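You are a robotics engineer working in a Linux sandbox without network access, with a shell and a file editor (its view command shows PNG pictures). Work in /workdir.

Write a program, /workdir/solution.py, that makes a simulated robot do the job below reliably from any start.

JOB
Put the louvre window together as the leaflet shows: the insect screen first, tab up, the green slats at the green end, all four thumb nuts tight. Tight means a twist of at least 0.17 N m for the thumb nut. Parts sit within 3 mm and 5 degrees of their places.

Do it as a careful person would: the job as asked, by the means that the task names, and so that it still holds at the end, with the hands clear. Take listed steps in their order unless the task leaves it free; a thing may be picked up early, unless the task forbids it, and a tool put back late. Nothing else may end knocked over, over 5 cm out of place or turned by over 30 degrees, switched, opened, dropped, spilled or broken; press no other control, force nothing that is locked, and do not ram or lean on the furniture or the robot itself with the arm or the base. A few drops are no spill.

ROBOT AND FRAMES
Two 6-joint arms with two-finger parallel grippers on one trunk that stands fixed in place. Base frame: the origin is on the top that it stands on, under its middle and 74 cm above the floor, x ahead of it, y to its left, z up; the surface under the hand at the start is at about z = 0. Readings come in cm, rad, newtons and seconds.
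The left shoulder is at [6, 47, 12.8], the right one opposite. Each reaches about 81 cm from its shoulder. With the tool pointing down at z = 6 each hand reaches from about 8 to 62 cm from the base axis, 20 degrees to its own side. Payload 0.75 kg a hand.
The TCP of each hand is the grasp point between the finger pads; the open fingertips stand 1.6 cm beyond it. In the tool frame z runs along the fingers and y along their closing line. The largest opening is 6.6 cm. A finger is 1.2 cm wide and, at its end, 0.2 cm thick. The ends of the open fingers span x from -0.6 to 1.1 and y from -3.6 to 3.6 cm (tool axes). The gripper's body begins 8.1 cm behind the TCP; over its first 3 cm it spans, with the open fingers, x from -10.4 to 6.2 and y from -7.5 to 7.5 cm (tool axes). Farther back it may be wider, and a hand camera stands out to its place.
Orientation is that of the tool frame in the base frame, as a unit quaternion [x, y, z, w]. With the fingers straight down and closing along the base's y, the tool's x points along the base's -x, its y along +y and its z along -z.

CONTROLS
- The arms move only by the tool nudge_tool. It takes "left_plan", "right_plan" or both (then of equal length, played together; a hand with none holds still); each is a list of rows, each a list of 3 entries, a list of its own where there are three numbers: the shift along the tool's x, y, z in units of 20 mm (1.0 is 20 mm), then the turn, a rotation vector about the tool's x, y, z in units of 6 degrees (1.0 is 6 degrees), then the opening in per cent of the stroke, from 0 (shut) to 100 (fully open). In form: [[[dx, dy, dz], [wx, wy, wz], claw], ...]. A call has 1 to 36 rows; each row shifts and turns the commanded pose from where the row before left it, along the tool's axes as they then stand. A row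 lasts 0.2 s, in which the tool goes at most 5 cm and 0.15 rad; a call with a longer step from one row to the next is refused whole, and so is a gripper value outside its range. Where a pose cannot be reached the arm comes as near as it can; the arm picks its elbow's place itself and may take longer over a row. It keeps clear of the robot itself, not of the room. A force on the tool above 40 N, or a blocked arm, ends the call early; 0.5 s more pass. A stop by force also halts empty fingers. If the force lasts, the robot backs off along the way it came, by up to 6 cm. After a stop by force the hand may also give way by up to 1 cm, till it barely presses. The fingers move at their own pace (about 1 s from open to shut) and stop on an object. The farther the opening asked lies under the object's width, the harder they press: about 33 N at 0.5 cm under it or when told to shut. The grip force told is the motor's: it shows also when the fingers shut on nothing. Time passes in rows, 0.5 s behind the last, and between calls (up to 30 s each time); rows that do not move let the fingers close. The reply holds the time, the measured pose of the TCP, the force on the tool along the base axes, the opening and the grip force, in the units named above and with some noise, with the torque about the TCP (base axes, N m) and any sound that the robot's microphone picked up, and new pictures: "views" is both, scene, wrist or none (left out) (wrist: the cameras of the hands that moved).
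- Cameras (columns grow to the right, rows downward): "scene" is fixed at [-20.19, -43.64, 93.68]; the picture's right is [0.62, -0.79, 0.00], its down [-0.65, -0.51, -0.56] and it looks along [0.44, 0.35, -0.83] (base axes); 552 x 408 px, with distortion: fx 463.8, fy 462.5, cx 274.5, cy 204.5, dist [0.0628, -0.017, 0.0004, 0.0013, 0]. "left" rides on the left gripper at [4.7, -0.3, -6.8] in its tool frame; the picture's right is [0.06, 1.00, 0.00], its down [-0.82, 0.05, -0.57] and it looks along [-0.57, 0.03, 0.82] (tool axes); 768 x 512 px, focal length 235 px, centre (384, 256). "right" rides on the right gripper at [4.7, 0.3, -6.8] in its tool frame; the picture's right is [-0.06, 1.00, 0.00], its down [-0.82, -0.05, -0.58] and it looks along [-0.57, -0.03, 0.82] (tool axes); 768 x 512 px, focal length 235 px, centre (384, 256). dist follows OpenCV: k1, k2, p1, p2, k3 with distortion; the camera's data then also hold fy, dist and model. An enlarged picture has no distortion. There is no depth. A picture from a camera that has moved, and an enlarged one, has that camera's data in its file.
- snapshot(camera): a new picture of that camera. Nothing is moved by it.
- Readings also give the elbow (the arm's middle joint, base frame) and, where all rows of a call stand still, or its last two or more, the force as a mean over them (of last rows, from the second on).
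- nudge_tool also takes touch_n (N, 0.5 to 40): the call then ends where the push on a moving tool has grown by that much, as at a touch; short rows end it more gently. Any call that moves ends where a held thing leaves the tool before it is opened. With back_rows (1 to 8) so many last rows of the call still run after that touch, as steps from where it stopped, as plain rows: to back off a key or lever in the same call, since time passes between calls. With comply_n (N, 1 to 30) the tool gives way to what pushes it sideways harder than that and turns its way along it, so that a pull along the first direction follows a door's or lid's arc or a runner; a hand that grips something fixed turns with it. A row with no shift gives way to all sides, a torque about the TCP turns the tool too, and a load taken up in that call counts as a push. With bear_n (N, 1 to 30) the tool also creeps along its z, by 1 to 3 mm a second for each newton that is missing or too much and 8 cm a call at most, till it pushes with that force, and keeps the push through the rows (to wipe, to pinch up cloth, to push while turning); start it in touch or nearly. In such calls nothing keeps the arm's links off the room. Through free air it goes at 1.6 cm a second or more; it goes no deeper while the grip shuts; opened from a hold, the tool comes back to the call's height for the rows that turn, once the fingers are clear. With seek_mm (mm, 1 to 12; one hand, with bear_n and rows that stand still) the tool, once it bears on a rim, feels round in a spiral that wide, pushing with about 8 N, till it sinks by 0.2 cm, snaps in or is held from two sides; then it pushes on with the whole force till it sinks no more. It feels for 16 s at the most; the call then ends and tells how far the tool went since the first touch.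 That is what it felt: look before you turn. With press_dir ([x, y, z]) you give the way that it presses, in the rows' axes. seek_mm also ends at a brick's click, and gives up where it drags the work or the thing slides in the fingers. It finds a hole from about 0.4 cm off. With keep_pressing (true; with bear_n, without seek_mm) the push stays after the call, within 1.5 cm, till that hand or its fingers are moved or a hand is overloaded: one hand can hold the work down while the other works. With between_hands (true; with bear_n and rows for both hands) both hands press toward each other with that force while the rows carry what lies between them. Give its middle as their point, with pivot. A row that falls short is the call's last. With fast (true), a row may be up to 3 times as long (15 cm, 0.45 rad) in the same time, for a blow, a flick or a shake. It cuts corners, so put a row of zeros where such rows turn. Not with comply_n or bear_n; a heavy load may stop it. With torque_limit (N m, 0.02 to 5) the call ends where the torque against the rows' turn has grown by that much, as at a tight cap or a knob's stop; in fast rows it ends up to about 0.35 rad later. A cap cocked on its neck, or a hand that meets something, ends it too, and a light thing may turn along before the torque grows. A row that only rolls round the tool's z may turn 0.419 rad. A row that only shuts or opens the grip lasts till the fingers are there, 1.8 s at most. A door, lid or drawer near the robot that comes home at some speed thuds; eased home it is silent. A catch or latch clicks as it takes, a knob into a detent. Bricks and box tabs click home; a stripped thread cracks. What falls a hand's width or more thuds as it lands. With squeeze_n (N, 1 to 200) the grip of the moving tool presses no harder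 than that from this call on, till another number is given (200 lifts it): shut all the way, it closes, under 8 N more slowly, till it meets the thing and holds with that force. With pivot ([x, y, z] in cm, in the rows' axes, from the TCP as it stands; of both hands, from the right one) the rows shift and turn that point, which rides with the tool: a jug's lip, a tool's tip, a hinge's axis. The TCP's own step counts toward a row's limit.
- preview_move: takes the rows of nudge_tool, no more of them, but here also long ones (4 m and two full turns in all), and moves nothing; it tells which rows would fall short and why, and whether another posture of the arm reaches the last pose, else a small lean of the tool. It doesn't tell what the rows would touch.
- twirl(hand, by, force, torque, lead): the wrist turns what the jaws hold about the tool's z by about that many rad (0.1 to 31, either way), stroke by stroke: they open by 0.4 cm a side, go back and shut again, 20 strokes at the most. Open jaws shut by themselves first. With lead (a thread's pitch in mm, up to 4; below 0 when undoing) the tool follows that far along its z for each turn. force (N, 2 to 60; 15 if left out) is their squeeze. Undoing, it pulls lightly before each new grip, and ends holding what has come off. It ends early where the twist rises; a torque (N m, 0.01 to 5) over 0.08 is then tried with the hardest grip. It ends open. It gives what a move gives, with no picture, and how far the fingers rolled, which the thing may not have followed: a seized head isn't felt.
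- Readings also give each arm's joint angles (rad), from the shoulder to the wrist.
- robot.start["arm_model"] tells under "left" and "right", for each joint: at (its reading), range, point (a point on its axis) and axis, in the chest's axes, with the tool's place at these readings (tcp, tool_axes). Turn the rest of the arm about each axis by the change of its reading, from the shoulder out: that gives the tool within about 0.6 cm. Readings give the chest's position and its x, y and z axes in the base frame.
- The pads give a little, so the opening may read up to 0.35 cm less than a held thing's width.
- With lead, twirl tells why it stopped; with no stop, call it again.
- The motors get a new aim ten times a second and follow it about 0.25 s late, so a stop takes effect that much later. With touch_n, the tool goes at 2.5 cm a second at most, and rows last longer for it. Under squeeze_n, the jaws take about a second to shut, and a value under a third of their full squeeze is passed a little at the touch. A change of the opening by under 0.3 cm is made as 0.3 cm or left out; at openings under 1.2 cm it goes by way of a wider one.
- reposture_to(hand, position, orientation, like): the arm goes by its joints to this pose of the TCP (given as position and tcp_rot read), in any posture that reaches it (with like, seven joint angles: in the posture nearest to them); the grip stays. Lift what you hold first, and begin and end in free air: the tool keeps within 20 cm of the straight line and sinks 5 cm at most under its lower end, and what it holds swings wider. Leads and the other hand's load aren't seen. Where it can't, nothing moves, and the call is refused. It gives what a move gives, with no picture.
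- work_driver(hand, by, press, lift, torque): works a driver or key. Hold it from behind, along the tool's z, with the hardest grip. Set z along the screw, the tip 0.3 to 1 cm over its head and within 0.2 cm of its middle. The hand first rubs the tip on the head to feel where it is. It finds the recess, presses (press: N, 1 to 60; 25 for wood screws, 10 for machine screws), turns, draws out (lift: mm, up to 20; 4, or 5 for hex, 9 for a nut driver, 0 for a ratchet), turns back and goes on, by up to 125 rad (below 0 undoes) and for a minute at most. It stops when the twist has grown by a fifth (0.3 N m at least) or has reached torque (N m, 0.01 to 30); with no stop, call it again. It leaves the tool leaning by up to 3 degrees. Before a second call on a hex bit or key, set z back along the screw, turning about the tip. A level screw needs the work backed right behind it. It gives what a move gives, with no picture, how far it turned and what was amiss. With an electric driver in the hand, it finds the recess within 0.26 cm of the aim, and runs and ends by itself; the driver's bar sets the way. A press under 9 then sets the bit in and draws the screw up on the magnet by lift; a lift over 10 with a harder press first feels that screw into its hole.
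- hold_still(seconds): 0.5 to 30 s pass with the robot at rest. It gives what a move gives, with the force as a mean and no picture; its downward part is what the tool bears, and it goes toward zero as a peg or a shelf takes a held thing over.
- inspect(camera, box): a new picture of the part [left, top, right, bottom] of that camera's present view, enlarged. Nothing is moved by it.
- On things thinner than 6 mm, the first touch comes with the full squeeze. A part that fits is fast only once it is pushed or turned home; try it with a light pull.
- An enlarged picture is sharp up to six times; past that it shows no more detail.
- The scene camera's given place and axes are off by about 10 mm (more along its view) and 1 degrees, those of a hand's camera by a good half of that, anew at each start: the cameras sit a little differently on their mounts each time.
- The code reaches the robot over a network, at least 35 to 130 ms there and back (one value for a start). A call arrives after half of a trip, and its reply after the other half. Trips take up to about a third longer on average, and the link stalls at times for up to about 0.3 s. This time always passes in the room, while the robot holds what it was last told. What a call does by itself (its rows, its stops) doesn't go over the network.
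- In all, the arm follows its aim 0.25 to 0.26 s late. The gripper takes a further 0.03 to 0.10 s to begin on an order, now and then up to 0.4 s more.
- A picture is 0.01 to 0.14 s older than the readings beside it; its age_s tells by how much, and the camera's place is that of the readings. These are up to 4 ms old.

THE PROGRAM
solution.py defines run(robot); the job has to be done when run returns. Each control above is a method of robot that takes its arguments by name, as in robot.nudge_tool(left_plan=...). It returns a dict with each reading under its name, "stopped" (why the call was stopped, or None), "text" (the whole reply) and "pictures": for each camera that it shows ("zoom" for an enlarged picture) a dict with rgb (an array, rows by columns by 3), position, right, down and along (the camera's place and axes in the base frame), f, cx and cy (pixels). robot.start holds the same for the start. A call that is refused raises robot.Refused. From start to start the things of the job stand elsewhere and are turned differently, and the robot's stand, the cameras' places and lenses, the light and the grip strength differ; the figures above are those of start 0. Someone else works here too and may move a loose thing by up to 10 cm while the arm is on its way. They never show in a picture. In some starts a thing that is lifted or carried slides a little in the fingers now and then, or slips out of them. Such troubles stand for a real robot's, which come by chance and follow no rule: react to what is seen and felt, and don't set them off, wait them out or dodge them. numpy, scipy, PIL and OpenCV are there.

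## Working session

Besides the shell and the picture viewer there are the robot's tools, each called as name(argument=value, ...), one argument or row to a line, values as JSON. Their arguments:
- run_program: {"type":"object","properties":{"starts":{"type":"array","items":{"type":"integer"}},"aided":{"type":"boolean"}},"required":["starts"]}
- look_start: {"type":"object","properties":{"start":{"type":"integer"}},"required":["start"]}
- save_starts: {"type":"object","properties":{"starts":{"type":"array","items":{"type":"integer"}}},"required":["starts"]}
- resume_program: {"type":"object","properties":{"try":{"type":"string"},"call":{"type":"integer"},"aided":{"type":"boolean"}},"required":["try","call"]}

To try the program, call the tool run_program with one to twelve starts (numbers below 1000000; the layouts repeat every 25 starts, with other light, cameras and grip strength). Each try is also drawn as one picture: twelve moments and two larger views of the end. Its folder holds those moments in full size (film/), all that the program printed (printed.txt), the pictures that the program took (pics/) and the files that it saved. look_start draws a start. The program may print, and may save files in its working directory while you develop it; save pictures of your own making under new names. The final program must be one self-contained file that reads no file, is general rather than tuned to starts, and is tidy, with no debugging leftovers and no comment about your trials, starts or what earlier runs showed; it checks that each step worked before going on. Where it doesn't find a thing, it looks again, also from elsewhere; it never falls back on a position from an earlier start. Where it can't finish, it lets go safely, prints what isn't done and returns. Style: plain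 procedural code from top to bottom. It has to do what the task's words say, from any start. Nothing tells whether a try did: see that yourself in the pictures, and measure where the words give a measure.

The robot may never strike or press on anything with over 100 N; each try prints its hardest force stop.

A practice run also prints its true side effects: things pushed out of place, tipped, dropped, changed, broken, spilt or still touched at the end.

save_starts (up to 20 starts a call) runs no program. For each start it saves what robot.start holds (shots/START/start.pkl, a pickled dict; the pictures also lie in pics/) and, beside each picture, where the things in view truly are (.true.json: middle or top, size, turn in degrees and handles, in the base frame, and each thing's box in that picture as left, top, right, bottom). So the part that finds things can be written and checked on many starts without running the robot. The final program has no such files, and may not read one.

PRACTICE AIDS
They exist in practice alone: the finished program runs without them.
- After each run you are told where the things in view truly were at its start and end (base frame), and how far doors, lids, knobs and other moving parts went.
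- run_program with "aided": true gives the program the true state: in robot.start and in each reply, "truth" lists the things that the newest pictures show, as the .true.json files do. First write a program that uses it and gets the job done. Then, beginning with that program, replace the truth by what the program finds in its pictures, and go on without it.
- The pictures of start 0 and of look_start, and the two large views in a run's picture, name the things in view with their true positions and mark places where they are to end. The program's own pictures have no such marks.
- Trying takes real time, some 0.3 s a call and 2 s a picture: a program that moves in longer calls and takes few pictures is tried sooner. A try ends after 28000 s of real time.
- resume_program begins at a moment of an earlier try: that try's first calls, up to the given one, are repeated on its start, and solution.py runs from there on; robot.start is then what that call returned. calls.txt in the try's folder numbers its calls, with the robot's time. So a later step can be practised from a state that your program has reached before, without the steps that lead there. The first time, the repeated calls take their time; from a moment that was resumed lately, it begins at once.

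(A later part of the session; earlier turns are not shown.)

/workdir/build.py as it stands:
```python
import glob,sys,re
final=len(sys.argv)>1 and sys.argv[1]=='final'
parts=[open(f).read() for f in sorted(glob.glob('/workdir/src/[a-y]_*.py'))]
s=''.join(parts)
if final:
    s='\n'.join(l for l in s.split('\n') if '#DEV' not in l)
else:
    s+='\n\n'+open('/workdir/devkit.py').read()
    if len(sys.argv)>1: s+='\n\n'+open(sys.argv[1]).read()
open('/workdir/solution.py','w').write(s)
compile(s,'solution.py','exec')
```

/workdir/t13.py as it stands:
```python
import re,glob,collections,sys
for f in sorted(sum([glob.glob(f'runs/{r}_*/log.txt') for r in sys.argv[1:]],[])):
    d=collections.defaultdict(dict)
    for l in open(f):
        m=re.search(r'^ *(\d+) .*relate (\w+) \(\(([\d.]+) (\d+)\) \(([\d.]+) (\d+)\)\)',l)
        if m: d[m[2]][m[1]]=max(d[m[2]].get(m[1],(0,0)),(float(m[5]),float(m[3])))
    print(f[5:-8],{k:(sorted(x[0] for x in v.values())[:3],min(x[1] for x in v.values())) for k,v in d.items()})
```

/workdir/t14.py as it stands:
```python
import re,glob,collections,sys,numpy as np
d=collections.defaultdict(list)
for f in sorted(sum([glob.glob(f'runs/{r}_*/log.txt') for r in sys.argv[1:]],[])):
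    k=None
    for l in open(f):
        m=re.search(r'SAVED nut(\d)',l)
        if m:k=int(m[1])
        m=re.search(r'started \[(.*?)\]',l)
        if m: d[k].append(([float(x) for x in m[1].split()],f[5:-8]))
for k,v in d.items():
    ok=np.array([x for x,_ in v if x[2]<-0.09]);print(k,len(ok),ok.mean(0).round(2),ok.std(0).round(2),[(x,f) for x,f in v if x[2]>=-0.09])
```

run_program(
  starts=[114,63,102,103,139,141,145,151,153,155,158,160],
)

```text
start 114: the program ran to its end; ended at 1407 s after 664 calls; force stops 0; side effects: none; picture: runs/062_start114/film.png
truly, at the start (base frame, cm): louvre frame middle [33.2, -3.0, 4.4], turned 99.0 degrees; insect screen middle [35.0, -25.2, 1.0], turned -90.0 degrees; white slat middle [20.5, 21.5, 3.3], turned -90.0 degrees; white slat middle [28.9, 21.5, 3.3], turned -90.0 degrees; white slat middle [33.1, 21.5, 3.3], turned -90.0 degrees; white slat middle [41.5, 21.5, 3.3], turned -90.0 degrees; green slat middle [24.7, 21.5, 3.3], turned -90.0 degrees; green slat middle [37.3, 21.5, 3.3], turned -90.0 degrees; cover strip middle [33.7, -37.4, 1.6], turned -86.0 degrees; cover strip middle [34.1, -43.6, 1.6], turned -86.0 degrees; thumb nut middle [18.5, 36.2, 0.8], turned 100.0 degrees; thumb nut middle [29.1, 38.3, 0.8], turned 3.0 degrees; thumb nut middle [46.3, 29.5, 0.8], turned -85.0 degrees; thumb nut middle [55.1, 32.8, 0.8], turned -174.0 degrees; slat board middle [31.0, 21.5, 0.9], turned -90.0 degrees; leaflet middle [63.1, -17.6, 13.3], turned -87.0 degrees
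truly, at the end (base frame, cm): louvre frame middle [25.7, -4.0, 4.4], turned 173.0 degrees; insect screen middle [25.6, -3.9, 1.5], turned -7.0 degrees; white slat middle [25.4, -5.9, 4.8], turned -7.0 degrees; white slat middle [26.0, -2.0, 4.8], turned -7.0 degrees; white slat middle [26.4, 1.8, 4.8], turned -7.0 degrees; white slat middle [26.8, 5.7, 4.8], turned -7.0 degrees; green slat middle [24.5, -13.7, 4.8], turned -7.0 degrees; green slat middle [25.1, -9.8, 4.8], turned -7.0 degrees; cover strip middle [16.3, -2.8, 7.6], turned -7.0 degrees; cover strip middle [35.2, -5.1, 7.6], turned -7.0 degrees; thumb nut middle [34.0, -15.1, 8.8], turned 18.0 degrees; thumb nut middle [36.3, 4.8, 8.8], turned -89.0 degrees; thumb nut middle [15.1, -12.9, 8.8], turned 156.0 degrees; thumb nut middle [17.4, 7.0, 8.8], turned 76.0 degrees; strip rest middle [33.9, -40.5, 0.6], turned -86.0 degrees; corroded impeller middle [26.0, 48.0, 1.2], turned -70.0 degrees
The louvre window is together.
twists ['0.33', '0.37', '0.31', '0.33'] entered 11 gripped 16 started 4 |   64  148.6 NOTE slid screen [-0.00 -0.02 -0.70] [-0.44 -0.03 -0.56]

start 63: the program ran to its end; ended at 1371 s after 670 calls; force stops 0; side effects: none; picture: runs/062_start63/film.png
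truly, at the start (base frame, cm): louvre frame middle [27.4, -7.3, 4.4], turned 102.0 degrees; insect screen middle [35.0, -30.2, 1.0], turned -90.0 degrees; white slat middle [21.4, 19.8, 3.3], turned -94.0 degrees; white slat middle [29.8, 19.3, 3.3], turned -94.0 degrees; white slat middle [34.0, 19.0, 3.3], turned -94.0 degrees; white slat middle [42.4, 18.5, 3.3], turned -94.0 degrees; green slat middle [25.6, 19.6, 3.3], turned -94.0 degrees; green slat middle [38.2, 18.8, 3.3], turned -94.0 degrees; cover strip middle [34.4, -42.3, 1.6], turned -93.0 degrees; cover strip middle [34.1, -48.5, 1.6], turned -93.0 degrees; thumb nut middle [1.5, 21.7, 0.8], turned -9.0 degrees; thumb nut middle [28.6, 33.9, 0.8], turned -55.0 degrees; thumb nut middle [35.3, 34.7, 0.8], turned 136.0 degrees; thumb nut middle [43.3, 38.7, 0.8], turned -33.0 degrees; slat board middle [31.9, 19.2, 0.9], turned -94.0 degrees; leaflet middle [62.8, -25.1, 13.3], turned -98.0 degrees
truly, at the end (base frame, cm): louvre frame middle [25.8, -7.2, 4.4], turned 178.0 degrees; insect screen middle [25.6, -7.0, 1.5], turned -2.0 degrees; white slat middle [25.7, -9.1, 4.8], turned -2.0 degrees; white slat middle [25.9, -5.2, 4.8], turned -2.0 degrees; white slat middle [25.9, -1.3, 4.8], turned -2.0 degrees; white slat middle [26.0, 2.6, 4.8], turned -2.0 degrees; green slat middle [25.5, -16.9, 4.8], turned -2.0 degrees; green slat middle [25.6, -13.0, 4.8], turned -2.0 degrees; cover strip middle [35.3, -7.4, 7.6], turned -2.0 degrees; cover strip middle [16.2, -6.8, 7.6], turned -2.0 degrees; thumb nut middle [16.5, 3.1, 8.8], turned -21.0 degrees; thumb nut middle [16.0, -16.9, 8.8], turned -136.0 degrees; thumb nut middle [35.5, 2.5, 8.8], turned 44.0 degrees; thumb nut middle [35.0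, -17.4, 8.8], turned -133.0 degrees; corroded impeller middle [26.0, 43.0, 1.2], turned -70.0 degrees; strip rest middle [34.2, -45.4, 0.6], turned -93.0 degrees
The louvre window is together.
twists ['0.41', '0.30', '0.38', '0.32'] entered 10 gripped 16 started 4 |

start 102: the program ran to its end; ended at 1394 s after 682 calls; force stops 0; side effects: none; picture: runs/062_start102/film.png
truly, at the start (base frame, cm): louvre frame middle [34.0, -1.9, 4.4], turned -88.0 degrees; insect screen middle [26.7, -23.7, 1.0], turned -86.0 degrees; white slat middle [20.5, 21.5, 3.3], turned -90.0 degrees; white slat middle [28.9, 21.5, 3.3], turned -90.0 degrees; white slat middle [33.1, 21.5, 3.3], turned -90.0 degrees; white slat middle [41.5, 21.5, 3.3], turned -90.0 degrees; green slat middle [24.7, 21.5, 3.3], turned -90.0 degrees; green slat middle [37.3, 21.5, 3.3], turned -90.0 degrees; cover strip middle [39.1, -38.9, 1.6], turned -85.0 degrees; cover strip middle [39.6, -45.1, 1.6], turned -85.0 degrees; thumb nut middle [8.6, 23.8, 0.8], turned 42.0 degrees; thumb nut middle [24.5, 37.7, 0.8], turned -95.0 degrees; thumb nut middle [46.5, 32.4, 0.8], turned -130.0 degrees; thumb nut middle [39.1, 41.1, 0.8], turned 157.0 degrees; slat board middle [31.0, 21.5, 0.9], turned -90.0 degrees; leaflet middle [66.7, -12.9, 13.3], turned -91.0 degrees
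truly, at the end (base frame, cm): louvre frame middle [24.2, -3.5, 4.4], turned -172.0 degrees; insect screen middle [24.3, -3.4, 1.5], turned -172.0 degrees; white slat middle [24.4, -5.4, 4.8], turned 8.0 degrees; white slat middle [23.9, -1.5, 4.8], turned 8.0 degrees; white slat middle [23.4, 2.4, 4.8], turned 8.0 degrees; white slat middle [22.7, 6.2, 4.8], turned 8.0 degrees; green slat middle [25.6, -13.1, 4.8], turned 8.0 degrees; green slat middle [25.1, -9.2, 4.8], turned 8.0 degrees; cover strip middle [33.6, -2.1, 7.6], turned 9.0 degrees; cover strip middle [14.8, -4.7, 7.6], turned 8.0 degrees; thumb nut middle [13.3, 5.1, 8.8], turned 19.0 degrees; thumb nut middle [16.2, -14.7, 8.8], turned -171.0 degrees; thumb nut middle [35.0, -12.0, 8.8], turned 155.0 degrees; thumb nut middle [32.2, 7.8, 8.8], turned 64.0 degrees; corroded impeller middle [26.0, 48.0, 1.2], turned -70.0 degrees; slat board middle [30.7, 21.5, 0.9], turned -90.0 degrees
The louvre window is together.
twists ['0.37', '0.43', '0.36', '0.39'] entered 10 gripped 16 started 4 |  480  976.9 NOTE retry the nut is no longer where it was

start 103: the program ran to its end; ended at 1444 s after 719 calls; force stops 0; side effects: none; picture: runs/062_start103/film.png
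truly, at the start (base frame, cm): louvre frame middle [30.5, -7.6, 4.4], turned -82.0 degrees; insect screen middle [36.0, -31.2, 1.0], turned -96.0 degrees; white slat middle [16.2, 17.2, 3.3], turned -91.0 degrees; white slat middle [24.6, 17.1, 3.3], turned -91.0 degrees; white slat middle [28.8, 17.0, 3.3], turned -91.0 degrees; white slat middle [37.2, 16.9, 3.3], turned -91.0 degrees; green slat middle [20.4, 17.1, 3.3], turned -91.0 degrees; green slat middle [33.0, 17.0, 3.3], turned -91.0 degrees; cover strip middle [32.4, -45.8, 1.6], turned -97.0 degrees; cover strip middle [31.6, -51.9, 1.6], turned -97.0 degrees; thumb nut middle [7.9, 23.5, 0.8], turned 39.0 degrees; thumb nut middle [31.7, 35.0, 0.8], turned -99.0 degrees; thumb nut middle [32.0, 29.8, 0.8], turned -82.0 degrees; thumb nut middle [38.5, 34.0, 0.8], turned -167.0 degrees; slat board middle [26.7, 17.1, 0.9], turned -91.0 degrees; leaflet middle [64.0, -17.1, 13.3], turned -93.0 degrees
truly, at the end (base frame, cm): louvre frame middle [25.6, -8.8, 4.4], turned -179.0 degrees; insect screen middle [25.7, -8.9, 1.5], turned -179.0 degrees; white slat middle [25.6, -10.7, 4.8], turned 1.0 degrees; white slat middle [25.7, -6.8, 4.8], turned 1.0 degrees; white slat middle [25.5, -2.9, 4.8], turned 1.0 degrees; white slat middle [25.4, 1.0, 4.8], turned 1.0 degrees; green slat middle [25.8, -18.5, 4.8], turned 1.0 degrees; green slat middle [25.8, -14.6, 4.8], turned 1.0 degrees; cover strip middle [35.1, -8.5, 7.6], turned 1.0 degrees; cover strip middle [16.1, -9.0, 7.6], turned 1.0 degrees; thumb nut middle [15.9, 1.0, 8.8], turned 15.0 degrees; thumb nut middle [34.9, 1.4, 8.8], turned 176.0 degrees; thumb nut middle [16.3, -19.0, 8.8], turned -159.0 degrees; thumb nut middle [35.3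, -18.6, 8.8], turned 112.0 degrees; corroded impeller middle [26.0, 43.0, 1.2], turned -70.0 degrees; strip rest middle [32.0, -48.8, 0.6], turned -97.0 degrees
The louvre window is together.
twists ['0.32', '0.31', '0.30', '0.32'] entered 10 gripped 16 started 5 |  304  611.7 NOTE take again nut False (0.07 0.01) ;  308  618.5 NOTE retry the nut is no longer where it was

start 139: the program ran to its end; ended at 1355 s after 662 calls; force stops 0; side effects: none; picture: runs/062_start139/film.png
truly, at the start (base frame, cm): louvre frame middle [33.2, -3.0, 4.4], turned 99.0 degrees; insect screen middle [35.0, -25.2, 1.0], turned -90.0 degrees; white slat middle [20.5, 21.5, 3.3], turned -90.0 degrees; white slat middle [28.9, 21.5, 3.3], turned -90.0 degrees; white slat middle [33.1, 21.5, 3.3], turned -90.0 degrees; white slat middle [41.5, 21.5, 3.3], turned -90.0 degrees; green slat middle [24.7, 21.5, 3.3], turned -90.0 degrees; green slat middle [37.3, 21.5, 3.3], turned -90.0 degrees; cover strip middle [33.7, -37.4, 1.6], turned -86.0 degrees; cover strip middle [34.1, -43.6, 1.6], turned -86.0 degrees; thumb nut middle [18.5, 36.2, 0.8], turned 100.0 degrees; thumb nut middle [29.1, 38.3, 0.8], turned 3.0 degrees; thumb nut middle [46.3, 29.5, 0.8], turned -85.0 degrees; thumb nut middle [55.1, 32.8, 0.8], turned -174.0 degrees; slat board middle [31.0, 21.5, 0.9], turned -90.0 degrees; leaflet middle [63.1, -17.6, 13.3], turned -87.0 degrees
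truly, at the end (base frame, cm): louvre frame middle [25.6, -4.2, 4.4], turned 174.0 degrees; insect screen middle [25.5, -4.1, 1.5], turned -6.0 degrees; white slat middle [25.5, -6.1, 4.8], turned -6.0 degrees; white slat middle [25.8, -2.2, 4.8], turned -6.0 degrees; white slat middle [26.2, 1.6, 4.8], turned -6.0 degrees; white slat middle [26.6, 5.5, 4.8], turned -6.0 degrees; green slat middle [24.7, -13.9, 4.8], turned -6.0 degrees; green slat middle [25.0, -10.0, 4.8], turned -6.0 degrees; cover strip middle [35.1, -5.1, 7.6], turned -5.0 degrees; cover strip middle [16.3, -3.2, 7.6], turned -6.0 degrees; thumb nut middle [34.1, -15.1, 8.8], turned 11.0 degrees; thumb nut middle [36.1, 4.8, 8.8], turned -111.0 degrees; thumb nut middle [15.1, -13.2, 8.8], turned 158.0 degrees; thumb nut middle [17.2, 6.7, 8.8], turned 83.0 degrees; strip rest middle [33.9, -40.5, 0.6], turned -86.0 degrees; corroded impeller middle [26.0, 48.0, 1.2], turned -70.0 degrees
The louvre window is together.
twists ['0.31', '0.42', '0.49', '0.32'] entered 10 gripped 16 started 4 |

start 141: the program ran to its end; ended at 1489 s after 710 calls; force stops 0; side effects: none; picture: runs/062_start141/film.png
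truly, at the start (base frame, cm): louvre frame middle [33.2, -3.2, 4.4], turned -91.0 degrees; insect screen middle [38.1, -28.4, 1.0], turned -89.0 degrees; white slat middle [26.7, 20.7, 3.3], turned -89.0 degrees; white slat middle [35.1, 20.8, 3.3], turned -89.0 degrees; white slat middle [39.3, 20.9, 3.3], turned -89.0 degrees; white slat middle [47.7, 21.0, 3.3], turned -89.0 degrees; green slat middle [30.9, 20.8, 3.3], turned -89.0 degrees; green slat middle [43.5, 20.9, 3.3], turned -89.0 degrees; cover strip middle [36.7, -41.9, 1.6], turned -82.0 degrees; cover strip middle [37.5, -48.0, 1.6], turned -82.0 degrees; thumb nut middle [18.6, 38.1, 0.8], turned 83.0 degrees; thumb nut middle [29.1, 33.9, 0.8], turned -79.0 degrees; thumb nut middle [36.0, 40.5, 0.8], turned -105.0 degrees; thumb nut middle [37.1, 35.4, 0.8], turned -59.0 degrees; slat board middle [37.2, 20.9, 0.9], turned -89.0 degrees; leaflet middle [63.5, -19.7, 13.3], turned -93.0 degrees
truly, at the end (base frame, cm): louvre frame middle [24.9, -4.5, 4.4], turned -178.0 degrees; insect screen middle [25.0, -4.5, 1.5], turned -178.0 degrees; white slat middle [24.9, -6.4, 4.8], turned 2.0 degrees; white slat middle [24.8, -2.5, 4.8], turned 2.0 degrees; white slat middle [24.6, 1.4, 4.8], turned 2.0 degrees; white slat middle [24.4, 5.3, 4.8], turned 2.0 degrees; green slat middle [25.3, -14.2, 4.8], turned 2.0 degrees; green slat middle [25.1, -10.3, 4.8], turned 2.0 degrees; cover strip middle [34.4, -4.1, 7.6], turned 3.0 degrees; cover strip middle [15.5, -4.8, 7.6], turned 2.0 degrees; thumb nut middle [15.0, 5.1, 8.8], turned 54.0 degrees; thumb nut middle [34.8, -14.1, 8.8], turned -168.0 degrees; thumb nut middle [15.8, -14.9, 8.8], turned 163.0 degrees; thumb nut middle [34.0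, 5.9, 8.8], turned -126.0 degrees; corroded impeller middle [26.0, 48.0, 1.2], turned -70.0 degrees; strip rest middle [37.1, -45.0, 0.6], turned -82.0 degrees
The louvre window is together.
twists ['0.32', '0.36', '0.36', '0.32'] entered 10 gripped 17 started 4 |  482 1014.0 NOTE take again nut False (0.11 0.00) ;  486 1021.1 NOTE retry the nut is no longer where it was ;  619 1290.8 NOTE to the board [17.96 38.18] -8.00 0

start 145: the program ran to its end; ended at 1400 s after 694 calls; force stops 0; side effects: none; picture: runs/062_start145/film.png
truly, at the start (base frame, cm): louvre frame middle [33.9, -1.9, 4.4], turned -89.0 degrees; insect screen middle [35.9, -25.0, 1.0], turned 97.0 degrees; white slat middle [23.7, 20.8, 3.3], turned -91.0 degrees; white slat middle [32.1, 20.7, 3.3], turned -91.0 degrees; white slat middle [36.3, 20.7, 3.3], turned -91.0 degrees; white slat middle [44.7, 20.6, 3.3], turned -91.0 degrees; green slat middle [27.9, 20.8, 3.3], turned -91.0 degrees; green slat middle [40.5, 20.7, 3.3], turned -91.0 degrees; cover strip middle [45.0, -39.8, 1.6], turned -94.0 degrees; cover strip middle [44.6, -46.0, 1.6], turned -94.0 degrees; thumb nut middle [15.0, 34.0, 0.8], turned 4.0 degrees; thumb nut middle [27.5, 38.2, 0.8], turned -109.0 degrees; thumb nut middle [36.6, 37.9, 0.8], turned -103.0 degrees; thumb nut middle [42.7, 36.3, 0.8], turned -126.0 degrees; slat board middle [34.2, 20.7, 0.9], turned -91.0 degrees; leaflet middle [66.7, -13.1, 13.3], turned -93.0 degrees
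truly, at the end (base frame, cm): louvre frame middle [25.5, -4.5, 4.4], turned -177.0 degrees; insect screen middle [25.6, -4.6, 1.5], turned 3.0 degrees; white slat middle [25.6, -6.4, 4.8], turned 3.0 degrees; white slat middle [25.3, -2.5, 4.8], turned 3.0 degrees; white slat middle [25.1, 1.4, 4.8], turned 3.0 degrees; white slat middle [24.9, 5.3, 4.8], turned 3.0 degrees; green slat middle [26.0, -14.2, 4.8], turned 3.0 degrees; green slat middle [25.7, -10.3, 4.8], turned 3.0 degrees; cover strip middle [34.9, -4.1, 7.6], turned 3.0 degrees; cover strip middle [16.1, -4.9, 7.6], turned 3.0 degrees; thumb nut middle [15.5, 5.0, 8.8], turned -50.0 degrees; thumb nut middle [35.4, -14.0, 8.8], turned 172.0 degrees; thumb nut middle [34.4, 6.0, 8.8], turned 164.0 degrees; thumb nut middle [16.5, -15.0, 8.8], turned 147.0 degrees; corroded impeller middle [26.0, 48.0, 1.2], turned -70.0 degrees; cover nut middle [27.7, 62.3, 16.7], turned -90.0 degrees
The louvre window is together.
twists ['0.38', '0.33', '0.30', '0.39'] entered 10 gripped 16 started 4 |  493  992.6 NOTE retry the nut is no longer where it was

start 151: the program ran to its end; ended at 1498 s after 725 calls; force stops 0; side effects: none; picture: runs/062_start151/film.png
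truly, at the start (base frame, cm): louvre frame middle [33.7, -9.2, 4.4], turned -89.0 degrees; insect screen middle [34.5, -31.8, 1.0], turned -81.0 degrees; white slat middle [23.2, 14.4, 3.3], turned -86.0 degrees; white slat middle [31.6, 15.1, 3.3], turned -86.0 degrees; white slat middle [35.8, 15.4, 3.3], turned -86.0 degrees; white slat middle [44.2, 16.0, 3.3], turned -86.0 degrees; green slat middle [27.4, 14.8, 3.3], turned -86.0 degrees; green slat middle [40.0, 15.7, 3.3], turned -86.0 degrees; cover strip middle [31.5, -46.7, 1.6], turned -93.0 degrees; cover strip middle [31.1, -52.9, 1.6], turned -93.0 degrees; thumb nut middle [13.2, 24.4, 0.8], turned 21.0 degrees; thumb nut middle [19.7, 30.6, 0.8], turned -66.0 degrees; thumb nut middle [35.1, 35.7, 0.8], turned -108.0 degrees; thumb nut middle [35.1, 30.8, 0.8], turned -73.0 degrees; slat board middle [33.7, 15.2, 0.9], turned -86.0 degrees; leaflet middle [65.6, -19.4, 13.3], turned -105.0 degrees
truly, at the end (base frame, cm): louvre frame middle [24.5, -11.9, 4.4], turned 179.0 degrees; insect screen middle [24.5, -12.0, 1.5], turned 179.0 degrees; white slat middle [24.4, -13.8, 4.8], turned -1.0 degrees; white slat middle [24.5, -9.9, 4.8], turned -1.0 degrees; white slat middle [24.5, -6.0, 4.8], turned -1.0 degrees; white slat middle [24.6, -2.1, 4.8], turned -1.0 degrees; green slat middle [24.2, -21.6, 4.8], turned -1.0 degrees; green slat middle [24.3, -17.7, 4.8], turned -1.0 degrees; cover strip middle [33.9, -12.0, 7.6], turned -1.0 degrees; cover strip middle [15.1, -11.7, 7.6], turned -1.0 degrees; thumb nut middle [15.2, -1.7, 8.8], turned -14.0 degrees; thumb nut middle [14.8, -21.7, 8.8], turned 160.0 degrees; thumb nut middle [34.2, -2.1, 8.8], turned -132.0 degrees; cover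 nut middle [27.7, 57.3, 16.7], turned -90.0 degrees; corroded impeller middle [26.0, 43.0, 1.2], turned -70.0 degrees; strip rest middle [31.3, -49.8, 0.6], turned -93.0 degrees
The louvre window is together.
twists ['0.43', '0.38', '0.31', '0.39'] entered 10 gripped 18 started 4 |  614 1266.2 NOTE retry the nut is no longer where it was

start 153: the program ran to its end; ended at 1391 s after 697 calls; force stops 0; side effects: none; picture: runs/062_start153/film.png
truly, at the start (base frame, cm): louvre frame middle [30.5, -7.6, 4.4], turned -82.0 degrees; insect screen middle [36.0, -31.2, 1.0], turned -96.0 degrees; white slat middle [16.2, 17.2, 3.3], turned -91.0 degrees; white slat middle [24.6, 17.1, 3.3], turned -91.0 degrees; white slat middle [28.8, 17.0, 3.3], turned -91.0 degrees; white slat middle [37.2, 16.9, 3.3], turned -91.0 degrees; green slat middle [20.4, 17.1, 3.3], turned -91.0 degrees; green slat middle [33.0, 17.0, 3.3], turned -91.0 degrees; cover strip middle [32.4, -45.8, 1.6], turned -97.0 degrees; cover strip middle [31.6, -51.9, 1.6], turned -97.0 degrees; thumb nut middle [7.9, 23.5, 0.8], turned 39.0 degrees; thumb nut middle [31.7, 35.0, 0.8], turned -99.0 degrees; thumb nut middle [32.0, 29.8, 0.8], turned -82.0 degrees; thumb nut middle [38.5, 34.0, 0.8], turned -167.0 degrees; slat board middle [26.7, 17.1, 0.9], turned -91.0 degrees; leaflet middle [64.0, -17.1, 13.3], turned -93.0 degrees
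truly, at the end (base frame, cm): louvre frame middle [25.4, -8.5, 4.4], turned -176.0 degrees; insect screen middle [25.5, -8.6, 1.5], turned -176.0 degrees; white slat middle [25.6, -10.4, 4.8], turned 4.0 degrees; white slat middle [25.3, -6.5, 4.8], turned 4.0 degrees; white slat middle [25.0, -2.6, 4.8], turned 4.0 degrees; white slat middle [24.7, 1.3, 4.8], turned 4.0 degrees; green slat middle [26.1, -18.2, 4.8], turned 4.0 degrees; green slat middle [25.8, -14.3, 4.8], turned 4.0 degrees; cover strip middle [34.8, -7.7, 7.6], turned 4.0 degrees; cover strip middle [16.0, -9.1, 7.6], turned 4.0 degrees; thumb nut middle [15.2, 0.8, 8.8], turned 6.0 degrees; thumb nut middle [16.6, -19.2, 8.8], turned -177.0 degrees; thumb nut middle [34.1, 2.2, 8.8], turned -110.0 degrees; thumb nut middle [35.6, -17.8, 8.8], turned 129.0 degrees; corroded impeller middle [26.0, 43.0, 1.2], turned -70.0 degrees; strip rest middle [32.0, -48.8, 0.6], turned -97.0 degrees
The louvre window is together.
twists ['0.30', '0.34', '0.31', '0.37'] entered 10 gripped 16 started 5 |

start 155: the program ran to its end; ended at 1522 s after 726 calls; force stops 0; side effects: none; picture: runs/062_start155/film.png
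truly, at the start (base frame, cm): louvre frame middle [34.3, -4.0, 4.4], turned -91.0 degrees; insect screen middle [35.0, -28.0, 1.0], turned -94.0 degrees; white slat middle [18.6, 20.0, 3.3], turned -92.0 degrees; white slat middle [27.0, 19.8, 3.3], turned -92.0 degrees; white slat middle [31.2, 19.6, 3.3], turned -92.0 degrees; white slat middle [39.6, 19.4, 3.3], turned -92.0 degrees; green slat middle [22.8, 19.9, 3.3], turned -92.0 degrees; green slat middle [35.4, 19.5, 3.3], turned -92.0 degrees; cover strip middle [30.9, -41.7, 1.6], turned -92.0 degrees; cover strip middle [30.7, -47.9, 1.6], turned -92.0 degrees; thumb nut middle [28.6, 41.2, 0.8], turned 173.0 degrees; thumb nut middle [24.9, 35.6, 0.8], turned -88.0 degrees; thumb nut middle [35.7, 40.0, 0.8], turned -74.0 degrees; thumb nut middle [35.7, 33.9, 0.8], turned -4.0 degrees; slat board middle [29.1, 19.7, 0.9], turned -92.0 degrees; leaflet middle [61.7, -10.4, 13.3], turned -92.0 degrees
truly, at the end (base frame, cm): louvre frame middle [24.8, -6.1, 4.4], turned -177.0 degrees; insect screen middle [25.0, -6.2, 1.5], turned -177.0 degrees; white slat middle [24.9, -8.0, 4.8], turned 3.0 degrees; white slat middle [24.8, -4.1, 4.8], turned 3.0 degrees; white slat middle [24.5, -0.2, 4.8], turned 3.0 degrees; white slat middle [24.4, 3.7, 4.8], turned 3.0 degrees; green slat middle [25.3, -15.8, 4.8], turned 3.0 degrees; green slat middle [25.0, -11.9, 4.8], turned 3.0 degrees; cover strip middle [34.4, -5.6, 7.6], turned 3.0 degrees; cover strip middle [15.3, -6.5, 7.6], turned 3.0 degrees; thumb nut middle [14.9, 3.5, 8.8], turned 89.0 degrees; thumb nut middle [15.8, -16.5, 8.8], turned 177.0 degrees; thumb nut middle [33.9, 4.3, 8.8], turned -91.0 degrees; strip rest middle [30.8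, -44.8, 0.6], turned -92.0 degrees; corroded impeller middle [26.0, 48.0, 1.2], turned -70.0 degrees; cover nut middle [27.7, 62.3, 16.7], turned -90.0 degrees
The louvre window is together.
twists ['0.37', '0.38', '0.37', '0.32'] entered 11 gripped 17 started 4 |  147  312.7 STOP left stopped in row 5 (left hand): the held thing left the tool; the commanded pose ;  148  314.4 NOTE lost slat [18.26 22.14 14.48] from [18.27 19.88 0.46] ;  148  314.4 NOTE retry the slat slipped out of the fingers ;  169  357.0 NOTE located slat (0.94 231) [21.13 20.36 1.82] [1.76 1.41 88.63] ;  277  583.9 NOTE slid slat [-0.03 -0.00 -0.62] [-0.23 0.43 -0.02]

start 158: the program ran to its end; ended at 1350 s after 666 calls; force stops 0; side effects: none; picture: runs/062_start158/film.png
truly, at the start (base frame, cm): louvre frame middle [36.0, -3.7, 4.4], turned -92.0 degrees; insect screen middle [35.5, -24.9, 1.0], turned -91.0 degrees; white slat middle [16.7, 22.2, 3.3], turned -97.0 degrees; white slat middle [25.0, 21.1, 3.3], turned -97.0 degrees; white slat middle [29.2, 20.6, 3.3], turned -97.0 degrees; white slat middle [37.5, 19.6, 3.3], turned -97.0 degrees; green slat middle [20.8, 21.6, 3.3], turned -97.0 degrees; green slat middle [33.3, 20.1, 3.3], turned -97.0 degrees; cover strip middle [35.0, -38.8, 1.6], turned -93.0 degrees; cover strip middle [34.7, -45.0, 1.6], turned -93.0 degrees; thumb nut middle [6.6, 22.7, 0.8], turned -9.0 degrees; thumb nut middle [19.8, 35.6, 0.8], turned -54.0 degrees; thumb nut middle [44.7, 27.6, 0.8], turned -111.0 degrees; thumb nut middle [50.2, 34.3, 0.8], turned 85.0 degrees; slat board middle [27.1, 20.9, 0.9], turned -97.0 degrees; corroded impeller middle [26.0, 48.0, 1.2], turned -70.0 degrees
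truly, at the end (base frame, cm): louvre frame middle [24.1, -6.5, 4.4], turned 178.0 degrees; insect screen middle [24.3, -6.6, 1.5], turned 178.0 degrees; white slat middle [24.1, -8.4, 4.8], turned -2.0 degrees; white slat middle [24.2, -4.5, 4.8], turned -2.0 degrees; white slat middle [24.3, -0.6, 4.8], turned -2.0 degrees; white slat middle [24.5, 3.3, 4.8], turned -2.0 degrees; green slat middle [23.7, -16.2, 4.8], turned -2.0 degrees; green slat middle [24.0, -12.3, 4.8], turned -2.0 degrees; cover strip middle [14.6, -6.0, 7.6], turned -2.0 degrees; cover strip middle [33.5, -6.9, 7.6], turned -2.0 degrees; thumb nut middle [15.0, 3.9, 8.8], turned -35.0 degrees; thumb nut middle [34.0, 3.2, 8.8], turned -100.0 degrees; thumb nut middle [14.3, -16.1, 8.8], turned 164.0 degrees; thumb nut middle [33.2, -16.8, 8.8], turned -13.0 degrees; corroded impeller middle [26.0, 48.0, 1.2], turned -70.0 degrees; strip rest middle [34.8, -41.9, 0.6], turned -93.0 degrees
The louvre window is together.
twists ['0.33', '0.32', '0.36', '0.35'] entered 10 gripped 16 started 4 |

start 160: the program ran to its end; ended at 1452 s after 710 calls; force stops 0; side effects: none; picture: runs/062_start160/film.png
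truly, at the start (base frame, cm): louvre frame middle [31.0, -7.7, 4.4], turned -85.0 degrees; insect screen middle [35.7, -30.5, 1.0], turned -85.0 degrees; white slat middle [21.2, 16.1, 3.3], turned -90.0 degrees; white slat middle [29.6, 16.1, 3.3], turned -90.0 degrees; white slat middle [33.8, 16.1, 3.3], turned -90.0 degrees; white slat middle [42.2, 16.1, 3.3], turned -90.0 degrees; green slat middle [25.4, 16.1, 3.3], turned -90.0 degrees; green slat middle [38.0, 16.1, 3.3], turned -90.0 degrees; cover strip middle [32.6, -46.5, 1.6], turned -88.0 degrees; cover strip middle [32.8, -52.7, 1.6], turned -88.0 degrees; thumb nut middle [30.3, 35.4, 0.8], turned -99.0 degrees; thumb nut middle [24.5, 32.5, 0.8], turned -52.0 degrees; thumb nut middle [52.1, 18.8, 0.8], turned -121.0 degrees; slat board middle [31.7, 16.1, 0.9], turned -90.0 degrees; corroded impeller middle [26.0, 43.0, 1.2], turned -70.0 degrees; leaflet middle [64.9, -20.9, 13.3], turned -96.0 degrees
truly, at the end (base frame, cm): louvre frame middle [24.3, -9.3, 4.4], turned -173.0 degrees; insect screen middle [24.3, -9.2, 1.5], turned -173.0 degrees; white slat middle [24.4, -11.2, 4.8], turned 7.0 degrees; white slat middle [24.0, -7.3, 4.8], turned 7.0 degrees; white slat middle [23.5, -3.4, 4.8], turned 7.0 degrees; white slat middle [23.1, 0.5, 4.8], turned 7.0 degrees; green slat middle [25.3, -18.9, 4.8], turned 7.0 degrees; green slat middle [24.9, -15.0, 4.8], turned 7.0 degrees; cover strip middle [33.7, -8.1, 7.6], turned 7.0 degrees; cover strip middle [14.7, -10.3, 7.6], turned 7.0 degrees; thumb nut middle [13.7, -0.4, 8.8], turned 153.0 degrees; thumb nut middle [32.6, 1.7, 8.8], turned -176.0 degrees; thumb nut middle [16.0, -20.3, 8.8], turned -115.0 degrees; thumb nut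 middle [34.8, -18.1, 8.8], turned 150.0 degrees; cover nut middle [27.7, 57.3, 16.7], turned -90.0 degrees; corroded impeller middle [26.0, 43.0, 1.2], turned -70.0 degrees
The louvre window is together.
twists ['0.33', '0.31', '0.34', '0.40'] entered 10 gripped 17 started 5 |  487  995.3 NOTE retry the nut is no longer where it was
```

View /workdir/runs/062_start151/film.png

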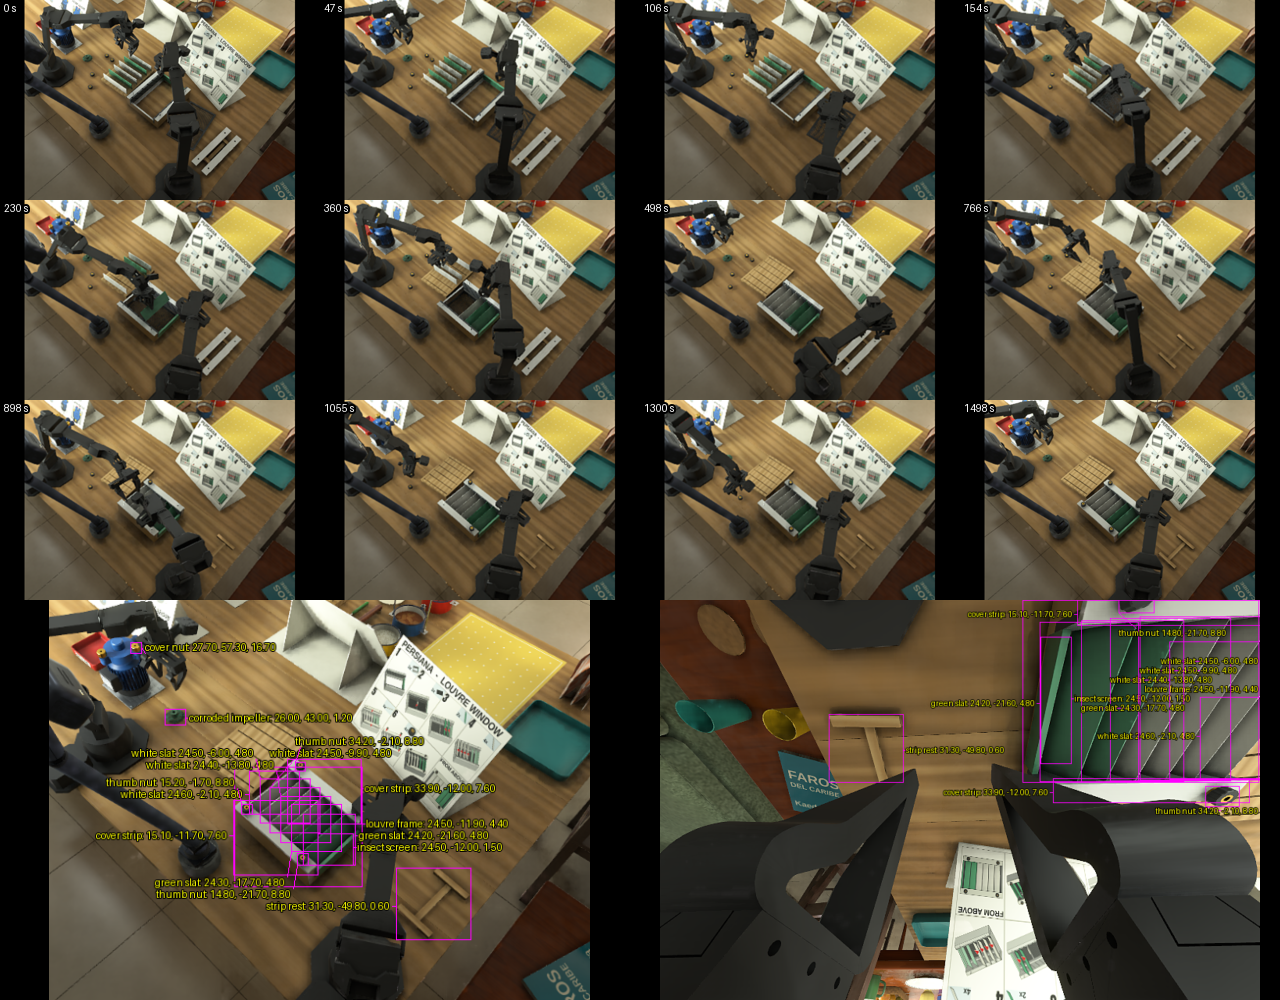

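```bash
cd /workdir; python3 t13.py 062; python3 t14.py 062; grep -h boost runs/062_*/log.txt | awk '{printf "%s ",$4}'; ls runs/062_start151 runs/062_start151/film; cat runs/062_start151/printed.txt
```

```text
062_start102 {'screen': ([0.72, 0.72, 0.82], 0.66), 'slat': ([0.54, 0.59, 0.59], 0.58), 'strip': ([0.85, 0.86, 0.88], 0.63), 'nut': ([0.72, 0.74, 0.75], 0.66)}
062_start103 {'screen': ([0.71, 0.73, 0.81], 0.68), 'slat': ([0.72, 0.73, 0.74], 0.65), 'strip': ([0.88, 0.88, 0.89], 0.6), 'nut': ([0.71, 0.72, 0.72], 0.65)}
062_start114 {'screen': ([0.61, 0.76, 0.76], 0.64), 'slat': ([0.53, 0.6, 0.63], 0.62), 'strip': ([0.84, 0.86, 0.88], 0.62), 'nut': ([0.73, 0.73, 0.74], 0.66)}
062_start139 {'screen': ([0.7, 0.76, 0.77], 0.64), 'slat': ([0.66, 0.73, 0.75], 0.61), 'strip': ([0.79, 0.85, 0.86], 0.58), 'nut': ([0.73, 0.73, 0.74], 0.61)}
062_start141 {'screen': ([0.66, 0.67, 0.72], 0.71), 'slat': ([0.77, 0.81, 0.86], 0.61), 'strip': ([0.69, 0.82, 0.88], 0.65), 'nut': ([0.69, 0.71, 0.72], 0.6)}
062_start145 {'screen': ([0.7, 0.78, 0.8], 0.75), 'slat': ([0.68, 0.69, 0.7], 0.62), 'strip': ([0.89, 0.92, 0.92], 0.67), 'nut': ([0.66, 0.73, 0.74], 0.66)}
062_start151 {'screen': ([0.68, 0.71, 0.74], 0.69), 'slat': ([0.6, 0.63, 0.67], 0.63), 'strip': ([0.86, 0.88, 0.88], 0.64), 'nut': ([0.69, 0.7, 0.71], 0.67)}
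062_start153 {'screen': ([0.69, 0.72, 0.76], 0.7), 'slat': ([0.63, 0.73, 0.75], 0.61), 'strip': ([0.85, 0.89, 0.9], 0.69), 'nut': ([0.67, 0.71, 0.72], 0.64)}
062_start155 {'screen': ([0.69, 0.73, 0.78], 0.65), 'slat': ([0.73, 0.74, 0.76], 0.64), 'strip': ([0.8, 0.89, 0.89], 0.66), 'nut': ([0.71, 0.71, 0.72], 0.67)}
062_start158 {'screen': ([0.66, 0.7, 0.8], 0.67), 'slat': ([0.65, 0.66, 0.66], 0.65), 'strip': ([0.84, 0.85, 0.88], 0.65), 'nut': ([0.68, 0.72, 0.73], 0.68)}
062_start160 {'screen': ([0.63, 0.74, 0.76], 0.71), 'slat': ([0.69, 0.7, 0.72], 0.63), 'strip': ([0.78, 0.8, 0.91], 0.63), 'nut': ([0.72, 0.74, 0.74], 0.69)}
062_start63 {'screen': ([0.65, 0.73, 0.77], 0.7), 'slat': ([0.73, 0.74, 0.76], 0.62), 'strip': ([0.75, 0.85, 0.88], 0.64), 'nut': ([0.7, 0.71, 0.73], 0.65)}
0 12 [ 0.08 -0.   -0.17] [0.04 0.08 0.03] [([0.15, -0.09, 0.06], '062_start103'), ([0.1, 0.07, 0.02], '062_start160')]
1 12 [-0.03 -0.1  -0.22] [0.06 0.02 0.02] []
2 12 [ 0.03 -0.1  -0.26] [0.05 0.03 0.03] []
3 12 [ 0.01 -0.07 -0.17] [0.07 0.05 0.03] [([0.04, 0.05, -0.02], '062_start153')]
0.55 1.37 1.17 0.00 1.50 0.00 1.44 0.00 0.00 0.24 0.00 0.00 0.97 0.12 0.00 0.00 0.00 0.00 0.00 0.00 0.00 0.33 0.02 1.49 runs/062_start151:
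calls.txt
film
film.png
log.txt
o
pics
printed.txt
replies.txt
solution.py
state_cal.pkl
state_nut0.pkl
state_nut1.pkl
state_nut2.pkl
state_nut3.pkl
state_screen.pkl
state_slat0.pkl
state_slat1.pkl
state_slat2.pkl
state_slat3.pkl
state_slat4.pkl
state_slat5.pkl
state_strip-1.pkl
state_strip1.pkl

runs/062_start151/film:
00_0s.png
01_47s.png
02_106s.png
03_154s.png
04_230s.png
05_360s.png
06_498s.png
07_766s.png
08_898s.png
09_1055s.png
10_1300s.png
11_1498s.png
The louvre window is together.
twists ['0.43', '0.38', '0.31', '0.39'] entered 10 gripped 18 started 4 |  614 1266.2 NOTE retry the nut is no longer where it was
```

```bash
cd /workdir && python3 build.py final && wc solution.py && awk 'length>120 {print NR": "length": "$0}' solution.py; python3 -m pyflakes solution.py 2>&1 | head; cat > t15.py <<'E'
import ast,re
s=open('solution.py').read();t=ast.parse(s)
names=[n.id for n in ast.walk(t) if isinstance(n,ast.Name) and isinstance(n.ctx,ast.Load)]
for n in t.body:
    if isinstance(n,ast.Assign):
        for x in ast.walk(n.targets[0]):
            if isinstance(x,ast.Name) and x.id not in names: print('unused const',x.id)
    if isinstance(n,ast.FunctionDef):
        if n.name not in names: print('unused fn',n.name)
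        loads={x.id for x in ast.walk(n) if isinstance(x,ast.Name) and isinstance(x.ctx,ast.Load)}
        st={x.id for x in ast.walk(n) if isinstance(x,ast.Name) and isinstance(x.ctx,ast.Store)}|{a.arg for f in ast.walk(n) if isinstance(f,(ast.FunctionDef,ast.Lambda)) for a in f.args.args}
        u=st-loads-{'_'}
        if u: print(n.name,'unused',u)
        if not ast.get_docstring(n) and n.end_lineno-n.lineno>7: print('  nodoc',n.name,n.end_lineno-n.lineno)
E
python3 t15.py; grep -n "DEV\|dev_" solution.py
```

```text
 1730 11591 86713 solution.py
192: 136:     edges, boxes = painted(oblong(*BOARD_HALF), BOARD_H, ANY, step=0.8), [[(-BOARD_HALF[0], -BOARD_HALF[1], 0), (*BOARD_HALF, BOARD_H)]]
236: 123:     [(x, y, z) for y in (0.55, 2.5) for x, z in ((1.2, -3.3), (1.95, -4.1), (2.3, -4.8), (2.3, -5.5), (2, -6.1), (0, -6))],
247: 123:             edges += [line(a, b, [EX - EZ], -side * out, mix, step=0.07 if a[2] == b[2] else 0.25) for mix in (DARK, GREY)]
281: 121:     return np.median(colours / (colours.mean(1, keepdims=True) + 10), axis=0) if len(colours) > 6 else np.full(3, np.nan)
507: 122:         rng.uniform(-1.7, 1.7, size) * rng.integers(0, 2, size), rng.normal(0, 0.15, size), rng.uniform(0, np.pi, size)]))
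508: 124:     places = np.append(centre[:2], 0) + rng.normal(0, 7, (size, 3)) * (1, 1, 0) + np.outer(rng.uniform(0, 3, size) ** 2, EZ)
515: 132:             steps = np.array([cv2.GaussianBlur(cv2.dilate(step, np.ones((2 * blur - 1,) * 2)), (0, 0), blur / 2) for step in steps])
711: 123:         reply = arm["robot"].reposture_to(hand=arm["name"], position=T[:3, 3].tolist(), like=np.insert(aim, 2, 0).tolist(),
1080: 121:     taken gently by its edges, with the fingertips past them or on what it lies on. Gives its pose in the tool's axes."""
1130: 127:     feeling = [shifted(goal, EZ * z + goal[:3, 1] * aside) for z, aside in ((1.1, 0), (1, 0.4), (0.9, -0.4), (0.7, 0), (0, 0))]
1157: 126:             freedoms = [freedom([local], local["T"], np.array([0.3, 0.3, 0.15]) * play, np.array([0.4, 0.4, 1]) * DEG * play),
1278: 128:         tops = [apply(rack["seen"] @ slot(k), np.linspace((-7.5, 0, SLAT[2] - 0.5), (7.5, 0, SLAT[2] - 0.5))) for k in range(6)]
1466: 125:     around = [rack["T"][:3, 3] + (x, y, 0) for x, y in ((3, 15), (20, 8), (-16, 8), (-8, 17), (13, 17), (-22, -2), (20, -3))]
python3.13: No module named pyflakes
unused const SCREEN_RIM
  nodoc frame_shape 33
  nodoc new_arm 11
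  nodoc solve 8
calibrate unused {'worst'}
  nodoc fit_screen 18
turn_frame unused {'left', 'again'}
  nodoc fit_slat 19
  nodoc fit_strip 18
nut_place unused {'frame'}
fit_nut unused {'again'}
  nodoc fit_nut 19
  nodoc run 38
```

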